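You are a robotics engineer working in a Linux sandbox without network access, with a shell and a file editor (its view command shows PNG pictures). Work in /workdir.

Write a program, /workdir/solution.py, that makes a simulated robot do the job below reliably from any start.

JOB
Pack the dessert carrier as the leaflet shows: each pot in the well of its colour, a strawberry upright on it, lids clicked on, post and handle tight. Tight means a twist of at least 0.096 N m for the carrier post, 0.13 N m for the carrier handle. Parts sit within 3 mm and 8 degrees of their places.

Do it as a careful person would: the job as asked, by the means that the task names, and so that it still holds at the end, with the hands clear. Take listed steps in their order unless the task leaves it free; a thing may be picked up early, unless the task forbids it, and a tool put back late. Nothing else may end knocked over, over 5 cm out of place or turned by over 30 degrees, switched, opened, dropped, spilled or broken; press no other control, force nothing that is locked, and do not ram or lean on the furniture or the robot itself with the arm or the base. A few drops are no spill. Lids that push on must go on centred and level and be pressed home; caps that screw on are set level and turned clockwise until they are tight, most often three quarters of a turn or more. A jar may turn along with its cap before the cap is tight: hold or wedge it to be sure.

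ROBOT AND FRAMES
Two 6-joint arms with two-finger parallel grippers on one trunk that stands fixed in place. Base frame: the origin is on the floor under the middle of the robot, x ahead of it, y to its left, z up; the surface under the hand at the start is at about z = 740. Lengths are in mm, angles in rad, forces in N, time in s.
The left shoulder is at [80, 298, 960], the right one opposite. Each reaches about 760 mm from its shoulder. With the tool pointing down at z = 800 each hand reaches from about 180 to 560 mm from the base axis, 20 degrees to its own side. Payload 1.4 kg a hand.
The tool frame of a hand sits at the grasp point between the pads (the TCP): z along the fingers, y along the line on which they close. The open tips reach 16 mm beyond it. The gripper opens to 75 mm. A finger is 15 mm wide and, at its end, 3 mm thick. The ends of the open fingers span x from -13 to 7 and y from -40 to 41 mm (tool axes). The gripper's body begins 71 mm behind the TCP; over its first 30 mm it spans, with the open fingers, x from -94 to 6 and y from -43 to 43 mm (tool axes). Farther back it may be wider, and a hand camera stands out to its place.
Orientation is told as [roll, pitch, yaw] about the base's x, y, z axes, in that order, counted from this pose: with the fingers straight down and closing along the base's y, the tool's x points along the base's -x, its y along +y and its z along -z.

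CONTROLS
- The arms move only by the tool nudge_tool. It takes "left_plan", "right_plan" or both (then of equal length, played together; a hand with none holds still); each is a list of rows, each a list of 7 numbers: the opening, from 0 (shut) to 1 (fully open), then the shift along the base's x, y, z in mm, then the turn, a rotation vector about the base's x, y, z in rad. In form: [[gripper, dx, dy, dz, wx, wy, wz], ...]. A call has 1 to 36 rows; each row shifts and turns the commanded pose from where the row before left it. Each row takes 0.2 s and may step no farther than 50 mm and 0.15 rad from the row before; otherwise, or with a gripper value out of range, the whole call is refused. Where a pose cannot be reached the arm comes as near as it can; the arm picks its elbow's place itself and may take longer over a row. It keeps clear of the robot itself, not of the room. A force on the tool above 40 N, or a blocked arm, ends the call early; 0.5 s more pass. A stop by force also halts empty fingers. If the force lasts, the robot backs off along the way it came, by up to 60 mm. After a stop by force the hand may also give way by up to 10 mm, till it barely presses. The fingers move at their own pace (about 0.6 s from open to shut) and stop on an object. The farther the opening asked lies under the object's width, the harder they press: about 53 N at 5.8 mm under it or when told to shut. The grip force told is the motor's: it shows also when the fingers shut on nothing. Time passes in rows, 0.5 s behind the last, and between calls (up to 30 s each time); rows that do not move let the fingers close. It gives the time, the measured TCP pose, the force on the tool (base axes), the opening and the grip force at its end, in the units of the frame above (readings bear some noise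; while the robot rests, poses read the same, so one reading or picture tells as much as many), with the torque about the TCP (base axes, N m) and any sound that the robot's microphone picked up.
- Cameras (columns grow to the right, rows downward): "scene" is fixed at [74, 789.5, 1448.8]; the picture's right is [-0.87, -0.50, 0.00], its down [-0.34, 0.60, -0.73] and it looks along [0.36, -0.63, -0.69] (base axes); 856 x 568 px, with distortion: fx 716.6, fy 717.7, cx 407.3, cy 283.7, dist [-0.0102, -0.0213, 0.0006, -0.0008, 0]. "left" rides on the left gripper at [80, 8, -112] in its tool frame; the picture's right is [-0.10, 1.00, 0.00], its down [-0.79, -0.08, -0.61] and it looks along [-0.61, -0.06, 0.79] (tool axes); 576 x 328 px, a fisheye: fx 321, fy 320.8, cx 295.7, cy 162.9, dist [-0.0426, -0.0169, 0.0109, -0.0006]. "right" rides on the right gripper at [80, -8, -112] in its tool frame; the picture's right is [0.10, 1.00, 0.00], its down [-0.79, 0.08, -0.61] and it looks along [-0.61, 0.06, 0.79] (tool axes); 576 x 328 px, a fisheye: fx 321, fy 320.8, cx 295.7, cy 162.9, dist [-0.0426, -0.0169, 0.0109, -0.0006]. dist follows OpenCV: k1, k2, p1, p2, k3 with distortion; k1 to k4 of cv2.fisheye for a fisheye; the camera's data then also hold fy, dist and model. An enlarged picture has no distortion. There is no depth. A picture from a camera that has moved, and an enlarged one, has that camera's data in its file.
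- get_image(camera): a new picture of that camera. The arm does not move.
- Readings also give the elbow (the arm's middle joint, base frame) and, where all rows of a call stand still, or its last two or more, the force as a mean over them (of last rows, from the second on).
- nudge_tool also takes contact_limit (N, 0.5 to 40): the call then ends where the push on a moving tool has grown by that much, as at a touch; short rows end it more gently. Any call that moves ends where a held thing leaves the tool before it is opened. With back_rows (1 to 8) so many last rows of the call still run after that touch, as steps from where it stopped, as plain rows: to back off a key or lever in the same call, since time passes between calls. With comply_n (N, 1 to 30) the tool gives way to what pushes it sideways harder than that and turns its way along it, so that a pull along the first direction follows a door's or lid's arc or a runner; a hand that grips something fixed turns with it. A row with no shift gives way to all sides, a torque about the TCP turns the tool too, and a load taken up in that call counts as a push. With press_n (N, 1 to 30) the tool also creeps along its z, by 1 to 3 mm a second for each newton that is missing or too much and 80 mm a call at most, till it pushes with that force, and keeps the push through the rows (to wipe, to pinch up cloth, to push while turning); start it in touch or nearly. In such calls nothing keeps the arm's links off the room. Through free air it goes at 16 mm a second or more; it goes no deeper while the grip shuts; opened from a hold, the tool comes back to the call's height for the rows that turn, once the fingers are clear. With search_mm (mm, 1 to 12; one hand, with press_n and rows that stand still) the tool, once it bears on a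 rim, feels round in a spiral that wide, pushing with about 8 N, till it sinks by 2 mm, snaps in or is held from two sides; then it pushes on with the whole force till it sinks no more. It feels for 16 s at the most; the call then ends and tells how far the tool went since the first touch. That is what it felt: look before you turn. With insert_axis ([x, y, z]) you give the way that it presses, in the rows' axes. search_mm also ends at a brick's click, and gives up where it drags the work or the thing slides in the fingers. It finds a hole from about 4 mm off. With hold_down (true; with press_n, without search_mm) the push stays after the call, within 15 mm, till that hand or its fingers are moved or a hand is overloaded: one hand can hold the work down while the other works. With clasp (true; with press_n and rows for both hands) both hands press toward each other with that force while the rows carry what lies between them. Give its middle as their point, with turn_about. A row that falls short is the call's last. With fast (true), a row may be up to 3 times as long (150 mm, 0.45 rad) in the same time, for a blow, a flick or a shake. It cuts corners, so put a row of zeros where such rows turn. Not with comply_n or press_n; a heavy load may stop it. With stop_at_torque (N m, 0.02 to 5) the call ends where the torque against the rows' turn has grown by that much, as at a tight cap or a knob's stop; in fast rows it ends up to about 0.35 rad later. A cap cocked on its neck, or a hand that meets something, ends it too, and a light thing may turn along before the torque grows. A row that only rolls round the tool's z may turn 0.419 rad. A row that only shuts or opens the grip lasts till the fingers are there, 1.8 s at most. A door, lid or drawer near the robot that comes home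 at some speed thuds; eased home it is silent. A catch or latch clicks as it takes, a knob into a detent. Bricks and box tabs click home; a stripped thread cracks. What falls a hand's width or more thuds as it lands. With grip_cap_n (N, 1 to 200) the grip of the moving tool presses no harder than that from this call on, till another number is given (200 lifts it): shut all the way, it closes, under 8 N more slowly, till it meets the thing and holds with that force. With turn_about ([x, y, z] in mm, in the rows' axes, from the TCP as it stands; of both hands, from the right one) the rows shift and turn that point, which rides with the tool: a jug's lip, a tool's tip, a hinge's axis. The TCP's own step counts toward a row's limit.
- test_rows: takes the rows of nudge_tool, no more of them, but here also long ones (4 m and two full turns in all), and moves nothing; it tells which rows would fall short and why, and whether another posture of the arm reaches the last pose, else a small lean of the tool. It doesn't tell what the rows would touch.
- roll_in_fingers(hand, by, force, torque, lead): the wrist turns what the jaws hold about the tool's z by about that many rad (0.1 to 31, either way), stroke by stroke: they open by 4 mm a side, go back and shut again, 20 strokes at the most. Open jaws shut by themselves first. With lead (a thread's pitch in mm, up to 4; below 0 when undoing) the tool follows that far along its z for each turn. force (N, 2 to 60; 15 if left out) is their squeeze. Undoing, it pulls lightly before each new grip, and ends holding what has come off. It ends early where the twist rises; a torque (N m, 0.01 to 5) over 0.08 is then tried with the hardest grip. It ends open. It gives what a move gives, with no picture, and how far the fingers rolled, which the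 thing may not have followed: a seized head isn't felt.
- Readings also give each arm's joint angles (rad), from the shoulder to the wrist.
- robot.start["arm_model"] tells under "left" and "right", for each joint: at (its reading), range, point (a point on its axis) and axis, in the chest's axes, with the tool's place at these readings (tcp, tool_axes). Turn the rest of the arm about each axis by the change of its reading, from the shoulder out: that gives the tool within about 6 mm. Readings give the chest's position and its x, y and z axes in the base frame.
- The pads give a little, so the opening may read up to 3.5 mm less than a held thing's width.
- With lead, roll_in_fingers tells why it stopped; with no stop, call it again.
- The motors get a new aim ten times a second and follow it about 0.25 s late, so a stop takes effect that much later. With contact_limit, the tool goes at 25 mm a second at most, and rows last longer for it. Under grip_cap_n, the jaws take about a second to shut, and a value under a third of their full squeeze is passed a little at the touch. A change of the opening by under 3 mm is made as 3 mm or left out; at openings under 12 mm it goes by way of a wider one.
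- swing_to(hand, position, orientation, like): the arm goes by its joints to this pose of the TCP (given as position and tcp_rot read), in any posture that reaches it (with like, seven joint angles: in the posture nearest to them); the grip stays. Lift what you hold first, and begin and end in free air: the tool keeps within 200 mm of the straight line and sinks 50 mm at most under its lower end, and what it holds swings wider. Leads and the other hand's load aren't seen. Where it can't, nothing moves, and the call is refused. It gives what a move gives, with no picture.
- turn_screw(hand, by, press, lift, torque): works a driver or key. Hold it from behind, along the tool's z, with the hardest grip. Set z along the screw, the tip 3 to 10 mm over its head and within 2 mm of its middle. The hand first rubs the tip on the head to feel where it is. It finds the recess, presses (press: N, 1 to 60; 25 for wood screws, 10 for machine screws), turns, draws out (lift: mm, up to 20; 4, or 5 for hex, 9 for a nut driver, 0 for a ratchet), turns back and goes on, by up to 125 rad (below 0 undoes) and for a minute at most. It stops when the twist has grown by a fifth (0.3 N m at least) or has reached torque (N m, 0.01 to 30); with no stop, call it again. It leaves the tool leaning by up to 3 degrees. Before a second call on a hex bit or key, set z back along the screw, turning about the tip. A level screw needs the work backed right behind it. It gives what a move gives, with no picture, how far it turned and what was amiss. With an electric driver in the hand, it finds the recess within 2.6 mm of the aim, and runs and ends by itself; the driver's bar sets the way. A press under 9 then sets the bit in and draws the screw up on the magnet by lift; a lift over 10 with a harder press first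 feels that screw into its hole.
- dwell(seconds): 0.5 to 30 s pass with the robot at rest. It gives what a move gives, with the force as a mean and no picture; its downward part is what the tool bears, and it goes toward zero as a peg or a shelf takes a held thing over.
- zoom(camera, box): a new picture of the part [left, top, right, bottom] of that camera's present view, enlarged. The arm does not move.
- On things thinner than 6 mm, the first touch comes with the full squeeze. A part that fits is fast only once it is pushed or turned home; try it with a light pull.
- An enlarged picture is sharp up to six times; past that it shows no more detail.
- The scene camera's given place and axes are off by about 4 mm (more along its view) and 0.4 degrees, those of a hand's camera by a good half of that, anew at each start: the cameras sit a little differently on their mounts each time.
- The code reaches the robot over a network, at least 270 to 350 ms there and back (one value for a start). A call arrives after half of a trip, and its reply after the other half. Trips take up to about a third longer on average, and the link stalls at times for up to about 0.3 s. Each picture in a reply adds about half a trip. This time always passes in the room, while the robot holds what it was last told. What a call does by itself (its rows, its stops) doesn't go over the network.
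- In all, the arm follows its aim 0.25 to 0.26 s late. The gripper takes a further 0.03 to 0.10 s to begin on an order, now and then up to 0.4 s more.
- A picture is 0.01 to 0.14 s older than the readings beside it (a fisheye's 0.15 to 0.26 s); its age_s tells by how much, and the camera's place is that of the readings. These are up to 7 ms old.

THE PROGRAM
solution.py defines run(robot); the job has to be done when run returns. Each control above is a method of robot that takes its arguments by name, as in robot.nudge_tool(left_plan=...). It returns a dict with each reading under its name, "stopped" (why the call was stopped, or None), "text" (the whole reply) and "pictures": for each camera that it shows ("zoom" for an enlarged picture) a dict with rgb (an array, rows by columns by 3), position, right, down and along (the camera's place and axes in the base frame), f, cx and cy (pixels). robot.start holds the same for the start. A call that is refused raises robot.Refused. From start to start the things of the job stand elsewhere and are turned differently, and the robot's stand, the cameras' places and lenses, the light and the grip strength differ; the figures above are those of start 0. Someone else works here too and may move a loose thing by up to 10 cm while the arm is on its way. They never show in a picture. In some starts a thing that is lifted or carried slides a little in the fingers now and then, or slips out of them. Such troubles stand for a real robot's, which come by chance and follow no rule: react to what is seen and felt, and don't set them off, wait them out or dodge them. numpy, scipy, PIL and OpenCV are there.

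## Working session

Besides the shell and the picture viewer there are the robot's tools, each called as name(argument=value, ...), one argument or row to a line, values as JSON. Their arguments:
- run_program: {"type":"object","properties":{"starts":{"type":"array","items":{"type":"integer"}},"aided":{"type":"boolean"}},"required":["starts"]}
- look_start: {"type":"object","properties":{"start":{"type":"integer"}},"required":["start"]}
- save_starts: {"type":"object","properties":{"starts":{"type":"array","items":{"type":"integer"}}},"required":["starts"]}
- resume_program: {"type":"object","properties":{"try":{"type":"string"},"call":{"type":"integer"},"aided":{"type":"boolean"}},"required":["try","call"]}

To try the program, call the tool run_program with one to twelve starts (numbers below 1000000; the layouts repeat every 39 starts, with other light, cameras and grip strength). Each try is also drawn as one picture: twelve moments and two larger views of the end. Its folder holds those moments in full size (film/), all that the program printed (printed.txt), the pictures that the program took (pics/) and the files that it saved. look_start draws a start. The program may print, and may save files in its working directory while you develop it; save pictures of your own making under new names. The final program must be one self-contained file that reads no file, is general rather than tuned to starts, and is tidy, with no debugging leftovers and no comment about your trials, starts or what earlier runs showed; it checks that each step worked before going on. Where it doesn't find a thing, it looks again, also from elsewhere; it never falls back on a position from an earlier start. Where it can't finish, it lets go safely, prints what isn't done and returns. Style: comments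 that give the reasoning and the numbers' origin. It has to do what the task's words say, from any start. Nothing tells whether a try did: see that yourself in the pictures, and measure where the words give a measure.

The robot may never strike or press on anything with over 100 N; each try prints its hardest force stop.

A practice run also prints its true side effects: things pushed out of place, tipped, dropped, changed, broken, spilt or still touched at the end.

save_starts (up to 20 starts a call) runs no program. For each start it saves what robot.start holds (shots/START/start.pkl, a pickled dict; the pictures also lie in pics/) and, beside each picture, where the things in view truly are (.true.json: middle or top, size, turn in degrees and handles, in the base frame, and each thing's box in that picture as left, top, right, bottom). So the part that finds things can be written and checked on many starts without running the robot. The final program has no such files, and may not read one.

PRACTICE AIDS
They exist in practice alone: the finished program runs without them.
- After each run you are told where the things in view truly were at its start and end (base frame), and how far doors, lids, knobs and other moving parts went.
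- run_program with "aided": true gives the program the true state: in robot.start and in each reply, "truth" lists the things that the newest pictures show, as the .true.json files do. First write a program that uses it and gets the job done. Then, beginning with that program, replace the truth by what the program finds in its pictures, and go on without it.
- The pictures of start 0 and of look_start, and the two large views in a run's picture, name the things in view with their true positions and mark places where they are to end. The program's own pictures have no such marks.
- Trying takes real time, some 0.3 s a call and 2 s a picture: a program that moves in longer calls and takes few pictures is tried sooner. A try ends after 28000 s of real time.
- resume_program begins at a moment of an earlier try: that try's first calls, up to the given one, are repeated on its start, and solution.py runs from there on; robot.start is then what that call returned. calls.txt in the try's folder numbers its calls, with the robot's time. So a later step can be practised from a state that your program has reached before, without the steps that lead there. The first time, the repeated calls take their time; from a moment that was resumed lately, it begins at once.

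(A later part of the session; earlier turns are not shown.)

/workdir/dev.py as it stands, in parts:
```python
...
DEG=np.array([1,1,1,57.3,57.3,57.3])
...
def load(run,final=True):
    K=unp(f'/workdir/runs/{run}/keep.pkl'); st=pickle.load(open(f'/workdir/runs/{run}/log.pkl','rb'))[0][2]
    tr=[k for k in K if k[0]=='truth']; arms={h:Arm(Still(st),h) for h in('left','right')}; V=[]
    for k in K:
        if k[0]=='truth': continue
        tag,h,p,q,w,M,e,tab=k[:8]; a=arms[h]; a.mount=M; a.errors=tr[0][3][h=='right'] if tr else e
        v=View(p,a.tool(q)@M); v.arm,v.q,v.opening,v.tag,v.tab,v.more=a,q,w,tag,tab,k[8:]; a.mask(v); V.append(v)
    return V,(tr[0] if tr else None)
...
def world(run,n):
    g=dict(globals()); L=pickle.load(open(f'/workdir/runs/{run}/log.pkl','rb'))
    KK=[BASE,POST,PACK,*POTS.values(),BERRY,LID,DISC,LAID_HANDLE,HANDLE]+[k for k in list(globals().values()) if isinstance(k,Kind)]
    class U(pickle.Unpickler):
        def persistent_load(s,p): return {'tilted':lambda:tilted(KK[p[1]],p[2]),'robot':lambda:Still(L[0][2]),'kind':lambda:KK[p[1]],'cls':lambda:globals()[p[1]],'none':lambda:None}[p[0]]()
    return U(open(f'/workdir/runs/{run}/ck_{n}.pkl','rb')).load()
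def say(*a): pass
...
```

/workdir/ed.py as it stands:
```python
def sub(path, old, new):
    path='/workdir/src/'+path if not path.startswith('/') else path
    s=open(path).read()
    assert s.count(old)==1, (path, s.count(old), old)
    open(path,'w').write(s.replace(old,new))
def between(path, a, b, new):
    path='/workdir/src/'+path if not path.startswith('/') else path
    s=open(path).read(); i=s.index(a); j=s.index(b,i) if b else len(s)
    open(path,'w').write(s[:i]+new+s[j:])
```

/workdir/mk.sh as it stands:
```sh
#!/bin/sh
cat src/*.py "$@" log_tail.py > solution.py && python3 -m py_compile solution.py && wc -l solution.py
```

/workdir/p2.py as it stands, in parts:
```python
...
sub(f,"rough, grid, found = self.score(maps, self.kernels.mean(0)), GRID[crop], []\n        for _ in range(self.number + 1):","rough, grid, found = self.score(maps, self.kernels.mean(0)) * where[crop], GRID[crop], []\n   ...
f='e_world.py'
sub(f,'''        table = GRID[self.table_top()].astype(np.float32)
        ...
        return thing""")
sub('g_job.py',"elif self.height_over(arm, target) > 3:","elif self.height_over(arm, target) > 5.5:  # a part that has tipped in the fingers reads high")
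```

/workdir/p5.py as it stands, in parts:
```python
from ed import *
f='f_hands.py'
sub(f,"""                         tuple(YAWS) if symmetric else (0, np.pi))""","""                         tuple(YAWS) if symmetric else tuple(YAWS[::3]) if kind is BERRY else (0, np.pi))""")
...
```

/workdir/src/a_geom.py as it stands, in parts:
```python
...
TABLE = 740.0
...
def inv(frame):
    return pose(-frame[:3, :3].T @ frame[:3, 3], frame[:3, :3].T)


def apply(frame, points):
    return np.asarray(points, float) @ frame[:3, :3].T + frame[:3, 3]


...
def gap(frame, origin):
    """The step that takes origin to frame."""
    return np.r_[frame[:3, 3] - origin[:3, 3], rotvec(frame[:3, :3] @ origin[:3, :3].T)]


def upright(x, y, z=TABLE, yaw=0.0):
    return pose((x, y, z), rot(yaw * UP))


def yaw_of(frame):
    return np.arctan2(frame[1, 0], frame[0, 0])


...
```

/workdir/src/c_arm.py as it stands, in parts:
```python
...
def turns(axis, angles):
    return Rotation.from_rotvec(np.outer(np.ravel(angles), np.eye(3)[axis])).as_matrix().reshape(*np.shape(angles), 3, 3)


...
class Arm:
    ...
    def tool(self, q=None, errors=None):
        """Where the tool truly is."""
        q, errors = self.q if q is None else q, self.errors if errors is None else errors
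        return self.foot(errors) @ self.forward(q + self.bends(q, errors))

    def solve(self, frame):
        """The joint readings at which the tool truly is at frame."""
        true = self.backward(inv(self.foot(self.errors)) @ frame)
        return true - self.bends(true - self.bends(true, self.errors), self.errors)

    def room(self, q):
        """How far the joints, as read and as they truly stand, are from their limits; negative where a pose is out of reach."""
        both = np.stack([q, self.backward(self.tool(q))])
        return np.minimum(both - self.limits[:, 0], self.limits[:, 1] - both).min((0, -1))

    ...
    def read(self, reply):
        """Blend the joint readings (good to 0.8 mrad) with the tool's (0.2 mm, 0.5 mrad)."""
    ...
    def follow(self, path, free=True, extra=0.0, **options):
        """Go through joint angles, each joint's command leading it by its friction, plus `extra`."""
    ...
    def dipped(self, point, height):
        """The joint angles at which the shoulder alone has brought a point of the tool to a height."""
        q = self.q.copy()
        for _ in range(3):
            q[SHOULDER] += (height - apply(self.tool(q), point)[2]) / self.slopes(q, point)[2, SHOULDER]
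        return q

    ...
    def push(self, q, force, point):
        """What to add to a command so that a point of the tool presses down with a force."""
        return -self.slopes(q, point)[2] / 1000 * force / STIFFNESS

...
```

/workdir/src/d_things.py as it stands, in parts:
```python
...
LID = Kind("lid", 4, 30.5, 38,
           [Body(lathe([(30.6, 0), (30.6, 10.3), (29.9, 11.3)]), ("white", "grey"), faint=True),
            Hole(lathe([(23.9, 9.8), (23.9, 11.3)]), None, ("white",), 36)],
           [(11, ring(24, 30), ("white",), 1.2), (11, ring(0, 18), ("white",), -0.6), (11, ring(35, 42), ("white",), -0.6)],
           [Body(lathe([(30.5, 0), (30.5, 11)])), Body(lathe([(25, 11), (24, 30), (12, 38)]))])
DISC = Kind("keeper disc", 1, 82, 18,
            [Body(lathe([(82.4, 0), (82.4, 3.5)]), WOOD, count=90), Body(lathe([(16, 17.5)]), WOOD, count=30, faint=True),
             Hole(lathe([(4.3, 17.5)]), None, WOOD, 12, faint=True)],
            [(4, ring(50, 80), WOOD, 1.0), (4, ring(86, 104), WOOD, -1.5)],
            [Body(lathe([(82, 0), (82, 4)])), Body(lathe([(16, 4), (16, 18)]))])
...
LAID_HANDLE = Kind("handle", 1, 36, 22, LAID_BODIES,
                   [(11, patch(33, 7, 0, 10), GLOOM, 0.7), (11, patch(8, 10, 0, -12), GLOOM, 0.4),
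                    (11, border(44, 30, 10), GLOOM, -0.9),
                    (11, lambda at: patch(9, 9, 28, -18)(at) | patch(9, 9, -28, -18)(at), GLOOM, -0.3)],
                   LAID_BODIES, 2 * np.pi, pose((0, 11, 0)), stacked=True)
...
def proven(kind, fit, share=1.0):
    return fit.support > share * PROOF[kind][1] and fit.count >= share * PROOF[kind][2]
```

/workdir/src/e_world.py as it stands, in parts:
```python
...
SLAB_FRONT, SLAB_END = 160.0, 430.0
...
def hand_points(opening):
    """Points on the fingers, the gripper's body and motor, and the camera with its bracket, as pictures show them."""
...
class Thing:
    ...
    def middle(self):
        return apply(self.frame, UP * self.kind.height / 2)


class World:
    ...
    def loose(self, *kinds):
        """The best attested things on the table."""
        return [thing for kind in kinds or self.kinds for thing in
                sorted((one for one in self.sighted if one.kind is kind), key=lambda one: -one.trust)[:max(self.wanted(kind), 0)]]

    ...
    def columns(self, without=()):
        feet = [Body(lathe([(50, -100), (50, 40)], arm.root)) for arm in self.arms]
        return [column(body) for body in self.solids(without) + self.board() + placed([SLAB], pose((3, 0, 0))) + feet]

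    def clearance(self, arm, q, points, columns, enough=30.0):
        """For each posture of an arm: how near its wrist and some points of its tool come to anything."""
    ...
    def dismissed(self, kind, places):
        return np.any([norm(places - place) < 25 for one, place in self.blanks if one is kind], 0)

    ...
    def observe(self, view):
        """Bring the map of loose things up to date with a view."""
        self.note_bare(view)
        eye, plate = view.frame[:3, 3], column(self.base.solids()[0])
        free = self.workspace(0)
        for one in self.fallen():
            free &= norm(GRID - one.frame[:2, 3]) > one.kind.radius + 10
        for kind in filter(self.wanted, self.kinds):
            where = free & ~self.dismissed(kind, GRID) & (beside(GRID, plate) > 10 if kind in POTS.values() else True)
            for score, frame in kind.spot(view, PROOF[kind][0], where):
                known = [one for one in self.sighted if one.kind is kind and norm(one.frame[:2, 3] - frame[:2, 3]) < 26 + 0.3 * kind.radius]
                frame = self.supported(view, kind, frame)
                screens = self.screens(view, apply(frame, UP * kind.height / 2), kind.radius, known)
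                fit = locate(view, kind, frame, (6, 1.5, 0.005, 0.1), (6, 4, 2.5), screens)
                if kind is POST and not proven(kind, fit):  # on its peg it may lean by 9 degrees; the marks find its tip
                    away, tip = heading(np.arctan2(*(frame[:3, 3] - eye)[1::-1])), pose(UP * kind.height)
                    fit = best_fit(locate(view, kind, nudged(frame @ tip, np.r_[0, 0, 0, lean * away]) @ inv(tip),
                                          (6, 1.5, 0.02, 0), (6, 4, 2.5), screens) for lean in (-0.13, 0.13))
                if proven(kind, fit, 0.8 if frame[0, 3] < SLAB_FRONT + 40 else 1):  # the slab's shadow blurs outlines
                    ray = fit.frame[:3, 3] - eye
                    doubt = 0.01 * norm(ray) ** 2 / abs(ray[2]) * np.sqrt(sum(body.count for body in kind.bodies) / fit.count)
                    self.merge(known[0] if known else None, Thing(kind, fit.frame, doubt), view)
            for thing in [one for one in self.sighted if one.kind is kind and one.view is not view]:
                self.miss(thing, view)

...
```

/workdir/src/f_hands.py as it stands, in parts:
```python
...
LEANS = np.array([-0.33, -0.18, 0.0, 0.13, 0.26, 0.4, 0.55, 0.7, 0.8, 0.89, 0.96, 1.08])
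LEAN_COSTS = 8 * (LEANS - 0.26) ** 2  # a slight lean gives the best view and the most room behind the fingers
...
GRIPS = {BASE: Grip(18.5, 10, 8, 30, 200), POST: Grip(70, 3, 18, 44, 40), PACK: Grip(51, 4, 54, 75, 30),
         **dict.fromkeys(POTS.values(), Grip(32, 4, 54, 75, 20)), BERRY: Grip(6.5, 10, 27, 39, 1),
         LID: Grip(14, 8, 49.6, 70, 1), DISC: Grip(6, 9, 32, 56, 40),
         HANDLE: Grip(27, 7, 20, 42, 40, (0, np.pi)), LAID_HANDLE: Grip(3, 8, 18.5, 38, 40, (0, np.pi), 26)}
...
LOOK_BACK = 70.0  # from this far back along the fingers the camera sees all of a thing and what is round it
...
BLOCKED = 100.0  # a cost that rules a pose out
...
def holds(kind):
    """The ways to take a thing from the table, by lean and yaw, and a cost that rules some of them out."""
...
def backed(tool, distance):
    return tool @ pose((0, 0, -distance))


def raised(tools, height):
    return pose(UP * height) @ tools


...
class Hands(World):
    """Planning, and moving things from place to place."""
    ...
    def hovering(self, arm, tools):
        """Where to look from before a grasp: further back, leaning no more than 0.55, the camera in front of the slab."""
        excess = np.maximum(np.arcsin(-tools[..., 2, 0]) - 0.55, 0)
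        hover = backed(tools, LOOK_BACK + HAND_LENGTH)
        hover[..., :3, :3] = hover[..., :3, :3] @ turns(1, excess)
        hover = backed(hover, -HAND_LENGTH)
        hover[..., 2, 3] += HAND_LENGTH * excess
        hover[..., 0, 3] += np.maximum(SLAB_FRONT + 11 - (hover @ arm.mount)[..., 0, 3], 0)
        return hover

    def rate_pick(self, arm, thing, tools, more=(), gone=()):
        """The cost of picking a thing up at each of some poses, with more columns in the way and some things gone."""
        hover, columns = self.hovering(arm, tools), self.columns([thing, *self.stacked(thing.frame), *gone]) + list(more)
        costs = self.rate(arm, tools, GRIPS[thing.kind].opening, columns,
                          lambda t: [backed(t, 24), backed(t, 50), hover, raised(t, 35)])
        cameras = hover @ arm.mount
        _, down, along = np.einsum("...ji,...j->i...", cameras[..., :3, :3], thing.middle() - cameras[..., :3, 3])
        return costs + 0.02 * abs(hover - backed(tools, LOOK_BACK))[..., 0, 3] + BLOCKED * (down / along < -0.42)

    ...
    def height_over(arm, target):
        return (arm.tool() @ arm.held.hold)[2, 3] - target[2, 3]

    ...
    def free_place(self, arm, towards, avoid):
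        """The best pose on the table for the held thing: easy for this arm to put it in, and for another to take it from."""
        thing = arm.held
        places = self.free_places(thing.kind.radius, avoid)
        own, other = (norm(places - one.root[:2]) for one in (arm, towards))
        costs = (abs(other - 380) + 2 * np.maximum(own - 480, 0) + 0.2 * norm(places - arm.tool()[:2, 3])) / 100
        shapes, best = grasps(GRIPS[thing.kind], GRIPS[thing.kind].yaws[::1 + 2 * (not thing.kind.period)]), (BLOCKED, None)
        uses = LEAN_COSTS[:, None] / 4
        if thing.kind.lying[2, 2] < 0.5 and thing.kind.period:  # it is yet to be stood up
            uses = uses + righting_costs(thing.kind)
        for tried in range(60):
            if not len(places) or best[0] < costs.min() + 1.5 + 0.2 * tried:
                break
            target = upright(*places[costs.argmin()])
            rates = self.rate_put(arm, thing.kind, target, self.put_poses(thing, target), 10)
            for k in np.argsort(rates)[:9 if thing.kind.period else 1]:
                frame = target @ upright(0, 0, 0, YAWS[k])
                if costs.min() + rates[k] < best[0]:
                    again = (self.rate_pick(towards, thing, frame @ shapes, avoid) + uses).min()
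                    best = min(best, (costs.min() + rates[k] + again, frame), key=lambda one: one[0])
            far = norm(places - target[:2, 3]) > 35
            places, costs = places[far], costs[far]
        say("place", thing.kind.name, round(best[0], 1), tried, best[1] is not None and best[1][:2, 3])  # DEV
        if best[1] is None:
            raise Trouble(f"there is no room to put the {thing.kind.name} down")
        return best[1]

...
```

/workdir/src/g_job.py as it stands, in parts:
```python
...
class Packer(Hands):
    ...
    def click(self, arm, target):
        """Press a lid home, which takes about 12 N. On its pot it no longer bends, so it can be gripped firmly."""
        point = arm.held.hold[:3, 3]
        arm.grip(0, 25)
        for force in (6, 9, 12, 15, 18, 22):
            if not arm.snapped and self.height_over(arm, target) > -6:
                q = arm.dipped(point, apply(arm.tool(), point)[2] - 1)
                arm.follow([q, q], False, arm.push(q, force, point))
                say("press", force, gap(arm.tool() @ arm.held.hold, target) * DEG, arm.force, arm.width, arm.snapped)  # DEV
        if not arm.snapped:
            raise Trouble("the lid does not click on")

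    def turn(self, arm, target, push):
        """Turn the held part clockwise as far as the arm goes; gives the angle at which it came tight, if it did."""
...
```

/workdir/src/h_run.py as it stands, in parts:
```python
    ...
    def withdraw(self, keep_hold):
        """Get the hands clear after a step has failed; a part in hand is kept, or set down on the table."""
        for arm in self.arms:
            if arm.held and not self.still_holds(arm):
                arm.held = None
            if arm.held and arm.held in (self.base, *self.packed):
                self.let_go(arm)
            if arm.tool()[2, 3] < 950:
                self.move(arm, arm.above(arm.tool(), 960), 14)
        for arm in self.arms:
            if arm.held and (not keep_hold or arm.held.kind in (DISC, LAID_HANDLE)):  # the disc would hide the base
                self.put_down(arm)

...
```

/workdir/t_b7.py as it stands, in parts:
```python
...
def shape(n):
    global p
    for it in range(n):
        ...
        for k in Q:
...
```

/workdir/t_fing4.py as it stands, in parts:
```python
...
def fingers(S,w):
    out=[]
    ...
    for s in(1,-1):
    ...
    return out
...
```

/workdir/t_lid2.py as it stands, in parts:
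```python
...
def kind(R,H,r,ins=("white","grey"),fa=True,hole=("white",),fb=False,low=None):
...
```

View /workdir/v/a.png

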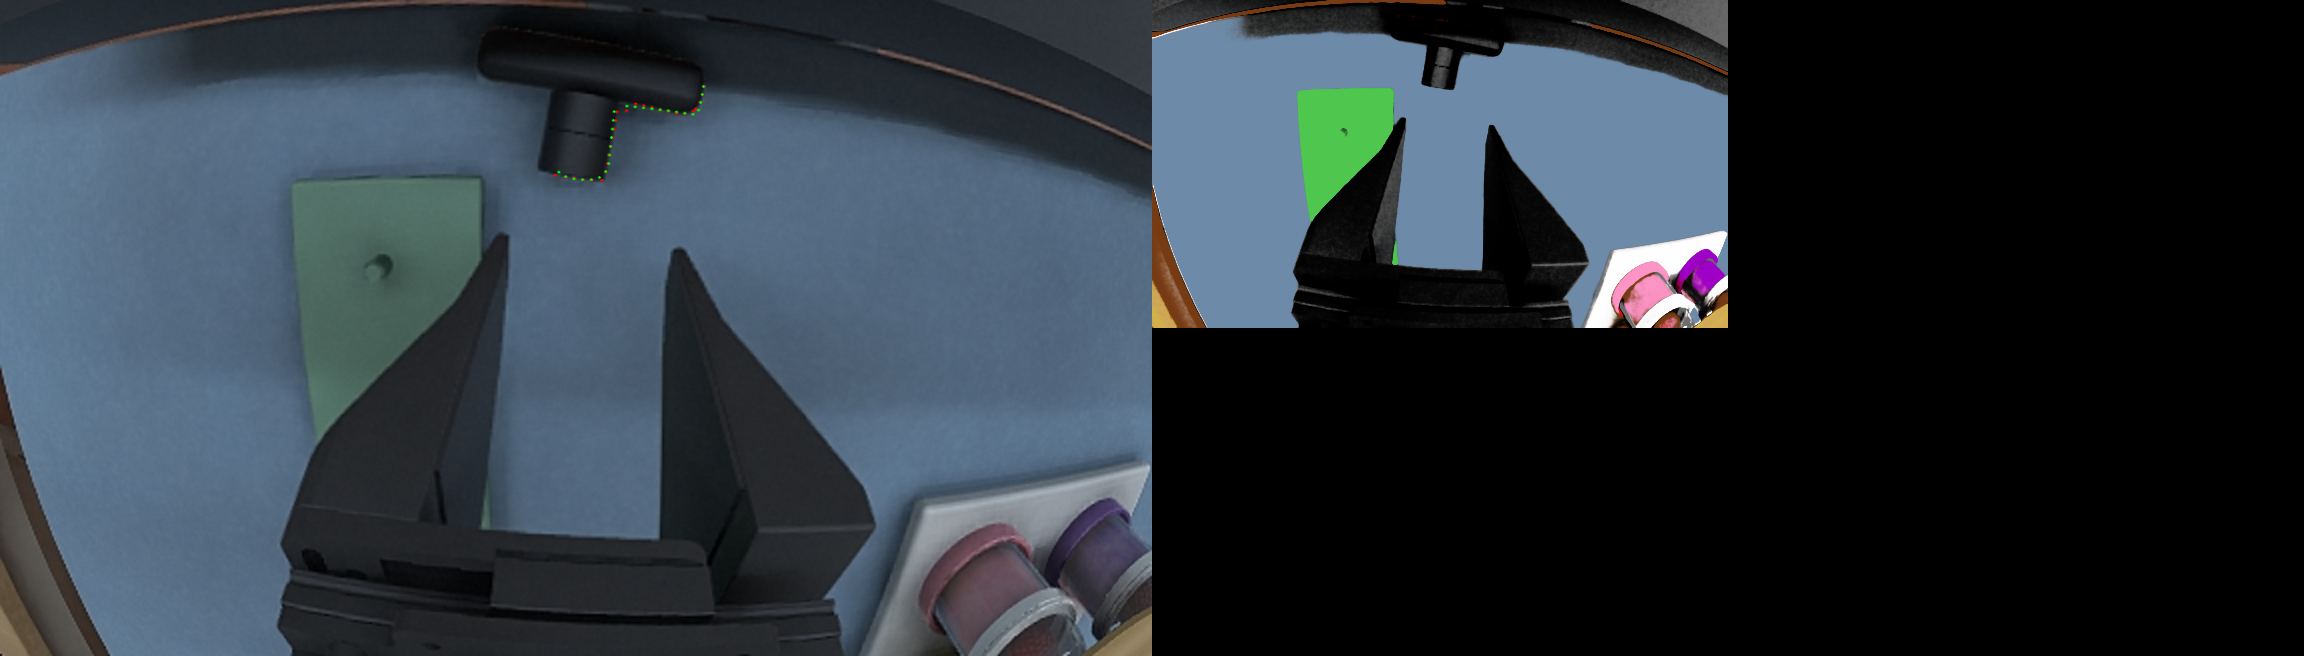

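```bash
cd /workdir && cat > t_f3.py <<'E'
exec(open('dev.py').read())
np.set_printoptions(precision=2,linewidth=220)
W=world('038_start21',596); W.arms[0].partner,W.arms[1].partner=W.arms[::-1]
t=W.loose(LAID_HANDLE)[0]; print(t.frame[:3,3],yaw_of(t.frame))
L=pickle.load(open('runs/038_start21/log.pkl','rb')); print([x for _,_,r in L[:1900] for x in (r.get('truth') or []) if 'handle' in x['name']][:1])
sh,bar=holds(LAID_HANDLE); tools=t.frame@sh; cols=W.columns([t]); print(LEANS)
for arm in W.arms:
  for k in range(sh.shape[1]):
    T=tools[:,k]; hv=W.hovering(arm,T); P=np.stack([T,backed(T,24),backed(T,50),hv,raised(T,35)]); q=arm.solve(P); room=arm.room(q)
    if room[0].max()>-0.1:
        cam=hv@arm.mount; _,d,a=np.einsum("...ji,...j->i...",cam[...,:3,:3],t.middle()-cam[...,:3,3])
        print(arm.name,k,'bar',bar[:,k]>0); print('  room0',room[0]); print('  roomx',room.min(0)); print('  clear',W.clearance(arm,q,hand_points(38),cols).min(0).round(0)); print('  view ',d/a)
E
python3 t_f3.py
```

```text
[ 173.43 -231.07  740.02] 1.4584092529450179
[{'name': 'carrier handle', 'centre': [190.0, -232.0, 751.0], 'size': [72.0, 22.0, 44.0], 'yaw': -96.0, 'tilt': 93, 'foot_top_z': [739.0, 763.0]}]
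[-0.33 -0.18  0.    0.13  0.26  0.4   0.55  0.7   0.8   0.89  0.96  1.08]
left 1 bar [False False False False False False False False False False False False]
  room0 [-0.29 -0.29 -0.29 -0.29 -0.29  0.23  0.62  0.88  1.01  1.1   1.06  0.82]
  roomx [-0.29 -0.29 -0.29 -0.29 -0.29  0.16  0.58  0.86  1.    1.1   1.04  0.77]
  clear [-73. -68. -56. -48. -42. -38. -37. -36. -35. -34. -34. -56.]
  view  [-0.41 -0.41 -0.4  -0.4  -0.39 -0.38 -0.36 -0.27 -0.22 -0.17 -0.14 -0.1 ]
left 3 bar [ True  True  True  True  True False False False False False False False]
  room0 [-0.29 -0.29 -0.29 -0.02  0.45  0.75  0.99  1.19  1.17  1.06  0.92  0.68]
  roomx [-0.29 -0.29 -0.29 -0.2   0.4   0.71  0.97  1.14  1.01  0.91  0.84  0.65]
  clear [-63. -56. -47. -39. -36. -32. -30. -29. -29. -28. -28. -56.]
  view  [-0.12 -0.13 -0.14 -0.15 -0.16 -0.18 -0.19 -0.14 -0.11 -0.08 -0.06 -0.02]
left 4 bar [ True  True  True  True  True  True False False False False False False]
  room0 [ 0.2   0.07 -0.29 -0.29 -0.29 -0.29 -0.29 -0.29 -0.33 -0.4  -0.46 -0.58]
  roomx [ 0.14 -0.1  -0.29 -0.29 -0.29 -0.29 -0.29 -0.34 -0.42 -0.49 -0.55 -0.66]
  clear [-80. -69. -52. -42. -34. -27. -21. -16. -14. -20. -26. -35.]
  view  [-0.14 -0.15 -0.15 -0.16 -0.17 -0.19 -0.2  -0.15 -0.12 -0.09 -0.06 -0.03]
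left 5 bar [False False False False False False False False False  True  True  True]
  room0 [-0.29 -0.29 -0.29 -0.29 -0.29 -0.29  0.1   0.25  0.32  0.36  0.39  0.43]
  roomx [-0.29 -0.29 -0.29 -0.29 -0.29 -0.29 -0.29 -0.29 -0.29 -0.29 -0.29 -0.29]
  clear [  -2.    0.    1.  -10.  -22.  -37.  -56.  -77.  -91. -107. -116. -119.]
  view  [-0.42 -0.49 -0.73 -0.95 -1.21 -1.6  -2.24 -2.22 -2.21 -2.19 -2.17 -2.14]
right 0 bar [False False False False False False False False False False False False]
  room0 [ 0.57  0.45  0.3   0.2   0.11  0.02 -0.06 -0.1  -0.09 -0.06 -0.02 -0.06]
  roomx [ 0.57  0.45  0.3   0.2   0.11  0.02 -0.06 -0.1  -0.09 -0.12 -0.29 -0.54]
  clear [-30. -31. -32. -33. -34. -35. -37. -38. -39. -41. -42. -56.]
  view  [-0.41 -0.41 -0.41 -0.4  -0.4  -0.38 -0.37 -0.27 -0.22 -0.18 -0.15 -0.1 ]
right 1 bar [False False False False False False False False False False False False]
  room0 [ 0.02 -0.02 -0.02  0.01 -0.08 -0.28 -0.45 -0.6  -0.68 -0.74 -0.79 -0.86]
  roomx [ 0.02 -0.02 -0.02  0.01 -0.21 -0.42 -0.58 -0.68 -0.75 -0.81 -0.85 -0.91]
  clear [-50. -49. -48. -43. -39. -38. -37. -36. -35. -34. -34. -56.]
  view  [-0.41 -0.41 -0.41 -0.4  -0.39 -0.38 -0.37 -0.27 -0.22 -0.18 -0.15 -0.1 ]
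right 2 bar [ True  True  True  True  True False False False False False False False]
  room0 [ 0.36  0.25  0.13  0.06 -0.   -0.03 -0.03  0.02 -0.1  -0.29 -0.42 -0.61]
  roomx [ 0.36  0.25  0.13  0.06 -0.   -0.03 -0.03 -0.21 -0.41 -0.55 -0.64 -0.77]
  clear [-36. -37. -38. -39. -40. -41. -42. -44. -45. -46. -48. -56.]
  view  [-0.13 -0.14 -0.14 -0.16 -0.17 -0.18 -0.2  -0.15 -0.11 -0.08 -0.06 -0.03]
right 3 bar [ True  True  True  True  True False False False False False False False]
  room0 [-0.06 -0.04 -0.13 -0.28 -0.41 -0.53 -0.64 -0.73 -0.78 -0.83 -0.86 -0.92]
  roomx [-0.06 -0.04 -0.13 -0.33 -0.48 -0.6  -0.71 -0.78 -0.83 -0.87 -0.9  -0.95]
  clear [-45. -43. -42. -39. -36. -32. -30. -29. -29. -28. -28. -56.]
  view  [-0.13 -0.14 -0.14 -0.16 -0.17 -0.18 -0.2  -0.15 -0.12 -0.09 -0.07 -0.03]
right 5 bar [False False False False False False False False False  True  True  True]
  room0 [ 0.62  0.49  0.33  0.22  0.11  0.01 -0.09 -0.17 -0.21 -0.22 -0.21 -0.14]
  roomx [ 0.59  0.49  0.33  0.22  0.11  0.01 -0.09 -0.17 -0.21 -0.22 -0.21 -0.46]
  clear [   3.    7.    4.   -8.  -21.  -37.  -56.  -77.  -91. -107. -116. -119.]
  view  [-0.42 -0.51 -0.76 -0.98 -1.27 -1.7  -2.47 -2.47 -2.47 -2.46 -2.46 -2.45]
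```

```bash
cd /workdir && cat > p6.py <<'E'
from ed import *
f='f_hands.py'
sub(f,"""        hover[..., 0, 3] += np.maximum(SLAB_FRONT + 11 - (hover @ arm.mount)[..., 0, 3], 0)
        return hover
""","""        cameras, grasped = (hover @ arm.mount)[..., :3, 3], tools[..., :3, 3]
        swing = turns(1, (np.maximum(SLAB_FRONT + 11 - cameras[..., 0], 0) / (cameras - grasped)[..., 2]).clip(0, 0.6))
        hover[..., :3, 3] -= grasped
        hover[..., :3, :] = swing @ hover[..., :3, :]
        hover[..., :3, 3] += grasped
        return hover
""")
sub(f,"""        return costs + 0.02 * abs(hover - backed(tools, LOOK_BACK))[..., 0, 3] + BLOCKED * (down / along < -0.42)""",
"""        unseen = (down / along < -0.42) | (cameras[..., 0, 3] < SLAB_FRONT + 5)
        return costs + 0.05 * abs(hover - backed(tools, LOOK_BACK))[..., 0, 3] + BLOCKED * unseen""")
sub(f,"""        for tried in range(60):
            if not len(places)""","""        # Where the hand reaches lower than the thing, that has to drop the last few mm.
        level = TABLE + max(1.5 - apply(inv(thing.hold), hand_points(GRIPS[thing.kind].width + 9))[:, 2].min(), 0)
        for tried in range(60):
            if not len(places)""")
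sub(f,"target = upright(*places[costs.argmin()])","target = upright(*places[costs.argmin()], level)")
sub('e_world.py',"""                if proven(kind, fit, 0.8 if frame[0, 3] < SLAB_FRONT + 40 else 1):  # the slab's shadow blurs outlines
""","""                shaded = frame[0, 3] < SLAB_FRONT + 40  # the slab's shadow blurs outlines
                if proven(kind, fit, 0.8 if shaded else 1) and not self.dismissed(kind, fit.frame[:2, 3]):
""")
f='g_job.py'
between(f,"            if not arm.snapped and self.height_over(arm, target) > -6:","        if not arm.snapped:","""            q = arm.dipped(point, apply(arm.tool(), point)[2] - 1)
            arm.follow([q, q], False, arm.push(q, force, point))
            say("press", force, gap(arm.tool() @ arm.held.hold, target) * DEG, arm.force, arm.width, arm.snapped)  # DEV
            # A lid that stays high is cocked on the rim, and one that sinks without a click slides in the fingers.
            if arm.snapped or not -6 < self.height_over(arm, target) < 2.9:
                break
""")
sub(f,"""            if arm.held and (not keep_hold or arm.held.kind in (DISC, LAID_HANDLE)):  # the disc would hide the base
""","""            # The disc would hide the base, and a lid may be gripped too hard to go on.
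            if arm.held and (not keep_hold or arm.held.kind in (DISC, LID, LAID_HANDLE)):
""")
E
python3 p6.py; python3 t_f3.py | tail -5; cat > t_f4.py <<'E'
exec(open('dev.py').read())
import re
old={}; exec(''.join(open(f).read() for f in sorted(glob.glob('/workdir/src_bak31/*.py'))),old)
for run in sorted(glob.glob('runs/038_*')+glob.glob('runs/031_*')+glob.glob('runs/030_*')):
    run=run[5:]; n=min(int(re.findall(r'ck_(\d+)',p)[0]) for p in glob.glob(f'runs/{run}/ck_*.pkl')); W=world(run,n)
    for t in W.loose():
        if t.frame[0,3]<262:
            sh,bar=holds(t.kind); out=[]
            for hov in (Hands.hovering,old['Hands'].hovering):
                W.hovering=lambda a,T:hov(W,a,T)
                c=np.array([W.rate_pick(a,t,t.frame@sh)+bar+LEAN_COSTS[:,None] for a in W.arms]); k=np.unravel_index(c.argmin(),c.shape); out.append((round(float(c.min()),1),int(k[0]),float(LEANS[k[1]]),int(k[2])))
            if max(o[0] for o in out)>2.5: print(run,t.kind.name,t.frame[:2,3].round(),out,flush=True)
E
python3 t_f4.py
```

```text
right 5 bar [False False False False False False False False False  True  True  True]
  room0 [ 0.62  0.49  0.33  0.22  0.11  0.01 -0.09 -0.17 -0.21 -0.22 -0.21 -0.14]
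  roomx [ 0.59  0.49  0.33  0.22  0.11  0.01 -0.09 -0.17 -0.21 -0.22 -0.21 -0.46]
  clear [   3.    7.    4.   -8.  -21.  -37.  -56.  -77.  -91. -107. -116. -119.]
  view  [-0.42 -0.42 -0.41 -0.41 -0.4  -0.4  -0.4  -0.3  -0.25 -0.21 -0.18 -0.13]
030_start5 strawberry [178.  98.] [(5.7, 0, 0.0, 1), (100.0, 0, 0.26, 10)]
030_start5 handle [ 211. -461.] [(2.1, 1, 0.0, 1), (2.9, 1, -0.18, 1)]
031_start5 strawberry [178.  98.] [(100.0, 0, 0.26, 10), (100.0, 0, 0.26, 10)]
031_start5 handle [ 211. -461.] [(2.1, 1, 0.0, 1), (2.9, 1, -0.18, 1)]
038_start21 handle [ 174. -233.] [(4.5, 1, 0.0, 5), (100.0, 0, 0.26, 1)]
038_start5 strawberry [178.  98.] [(100.0, 0, 0.26, 10), (100.0, 0, 0.26, 10)]
038_start5 handle [ 211. -460.] [(2.1, 1, 0.0, 1), (2.9, 1, -0.18, 1)]Traceback (most recent call last):
  File "/workdir/p6.py", line 33, in <module>
    sub(f,"""            if arm.held and (not keep_hold or arm.held.kind in (DISC, LAID_HANDLE)):  # the disc would hide the base
    ~~~^^^^^^^^^^^^^^^^^^^^^^^^^^^^^^^^^^^^^^^^^^^^^^^^^^^^^^^^^^^^^^^^^^^^^^^^^^^^^^^^^^^^^^^^^^^^^^^^^^^^^^^^^^^^^^^^^^^^^^^^^^
    ""","""            # The disc would hide the base, and a lid may be gripped too hard to go on.
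    ^^^^^^^^^^^^^^^^^^^^^^^^^^^^^^^^^^^^^^^^^^^^^^^^^^^^^^^^^^^^^^^^^^^^^^^^^^^^^^^^^^^^^^^^^^^^^^
                if arm.held and (not keep_hold or arm.held.kind in (DISC, LID, LAID_HANDLE)):
                ^^^^^^^^^^^^^^^^^^^^^^^^^^^^^^^^^^^^^^^^^^^^^^^^^^^^^^^^^^^^^^^^^^^^^^^^^^^^^
    """)
    ^^^^
  File "/workdir/ed.py", line 4, in sub
    assert s.count(old)==1, (path, s.count(old), old)
           ^^^^^^^^^^^^^^^
AssertionError: ('/workdir/src/g_job.py', 0, '            if arm.held and (not keep_hold or arm.held.kind in (DISC, LAID_HANDLE)):  # the disc would hide the base\n')
```

```bash
cd /workdir && python3 - <<'E'
from ed import *
sub('h_run.py',"""            if arm.held and (not keep_hold or arm.held.kind in (DISC, LAID_HANDLE)):  # the disc would hide the base
""","""            # The disc would hide the base, and a lid may be gripped too hard to go on.
            if arm.held and (not keep_hold or arm.held.kind in (DISC, LID, LAID_HANDLE)):
""")
sub('f_hands.py',"down / along < -0.42","down / along < -0.45")
E
grep -n "def click" -A16 src/g_job.py; python3 modes.py "{}" 3 038_start21/ck_596.pkl && ./mk.sh ex12.py
```

```text
241:    def click(self, arm, target):
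242-        """Press a lid home, which takes about 12 N. On its pot it no longer bends, so it can be gripped firmly."""
243-        point = arm.held.hold[:3, 3]
244-        arm.grip(0, 25)
245-        for force in (6, 9, 12, 15, 18, 22):
246-            q = arm.dipped(point, apply(arm.tool(), point)[2] - 1)
247-            arm.follow([q, q], False, arm.push(q, force, point))
248-            say("press", force, gap(arm.tool() @ arm.held.hold, target) * DEG, arm.force, arm.width, arm.snapped)  # DEV
249-            # A lid that stays high is cocked on the rim, and one that sinks without a click slides in the fingers.
250-            if arm.snapped or not -6 < self.height_over(arm, target) < 2.9:
251-                break
252-        if not arm.snapped:
253-            raise Trouble("the lid does not click on")
254-
255-    def turn(self, arm, target, push):
256-        """Turn the held part clockwise as far as the arm goes; gives the angle at which it came tight, if it did."""
257-        thing = arm.held
2600 solution.py
```

```bash
cd /workdir && python3 modes.py "{}" 5 && ./mk.sh ex12.py && cp solution.py sol_039.py
```

```text
2600 solution.py
```

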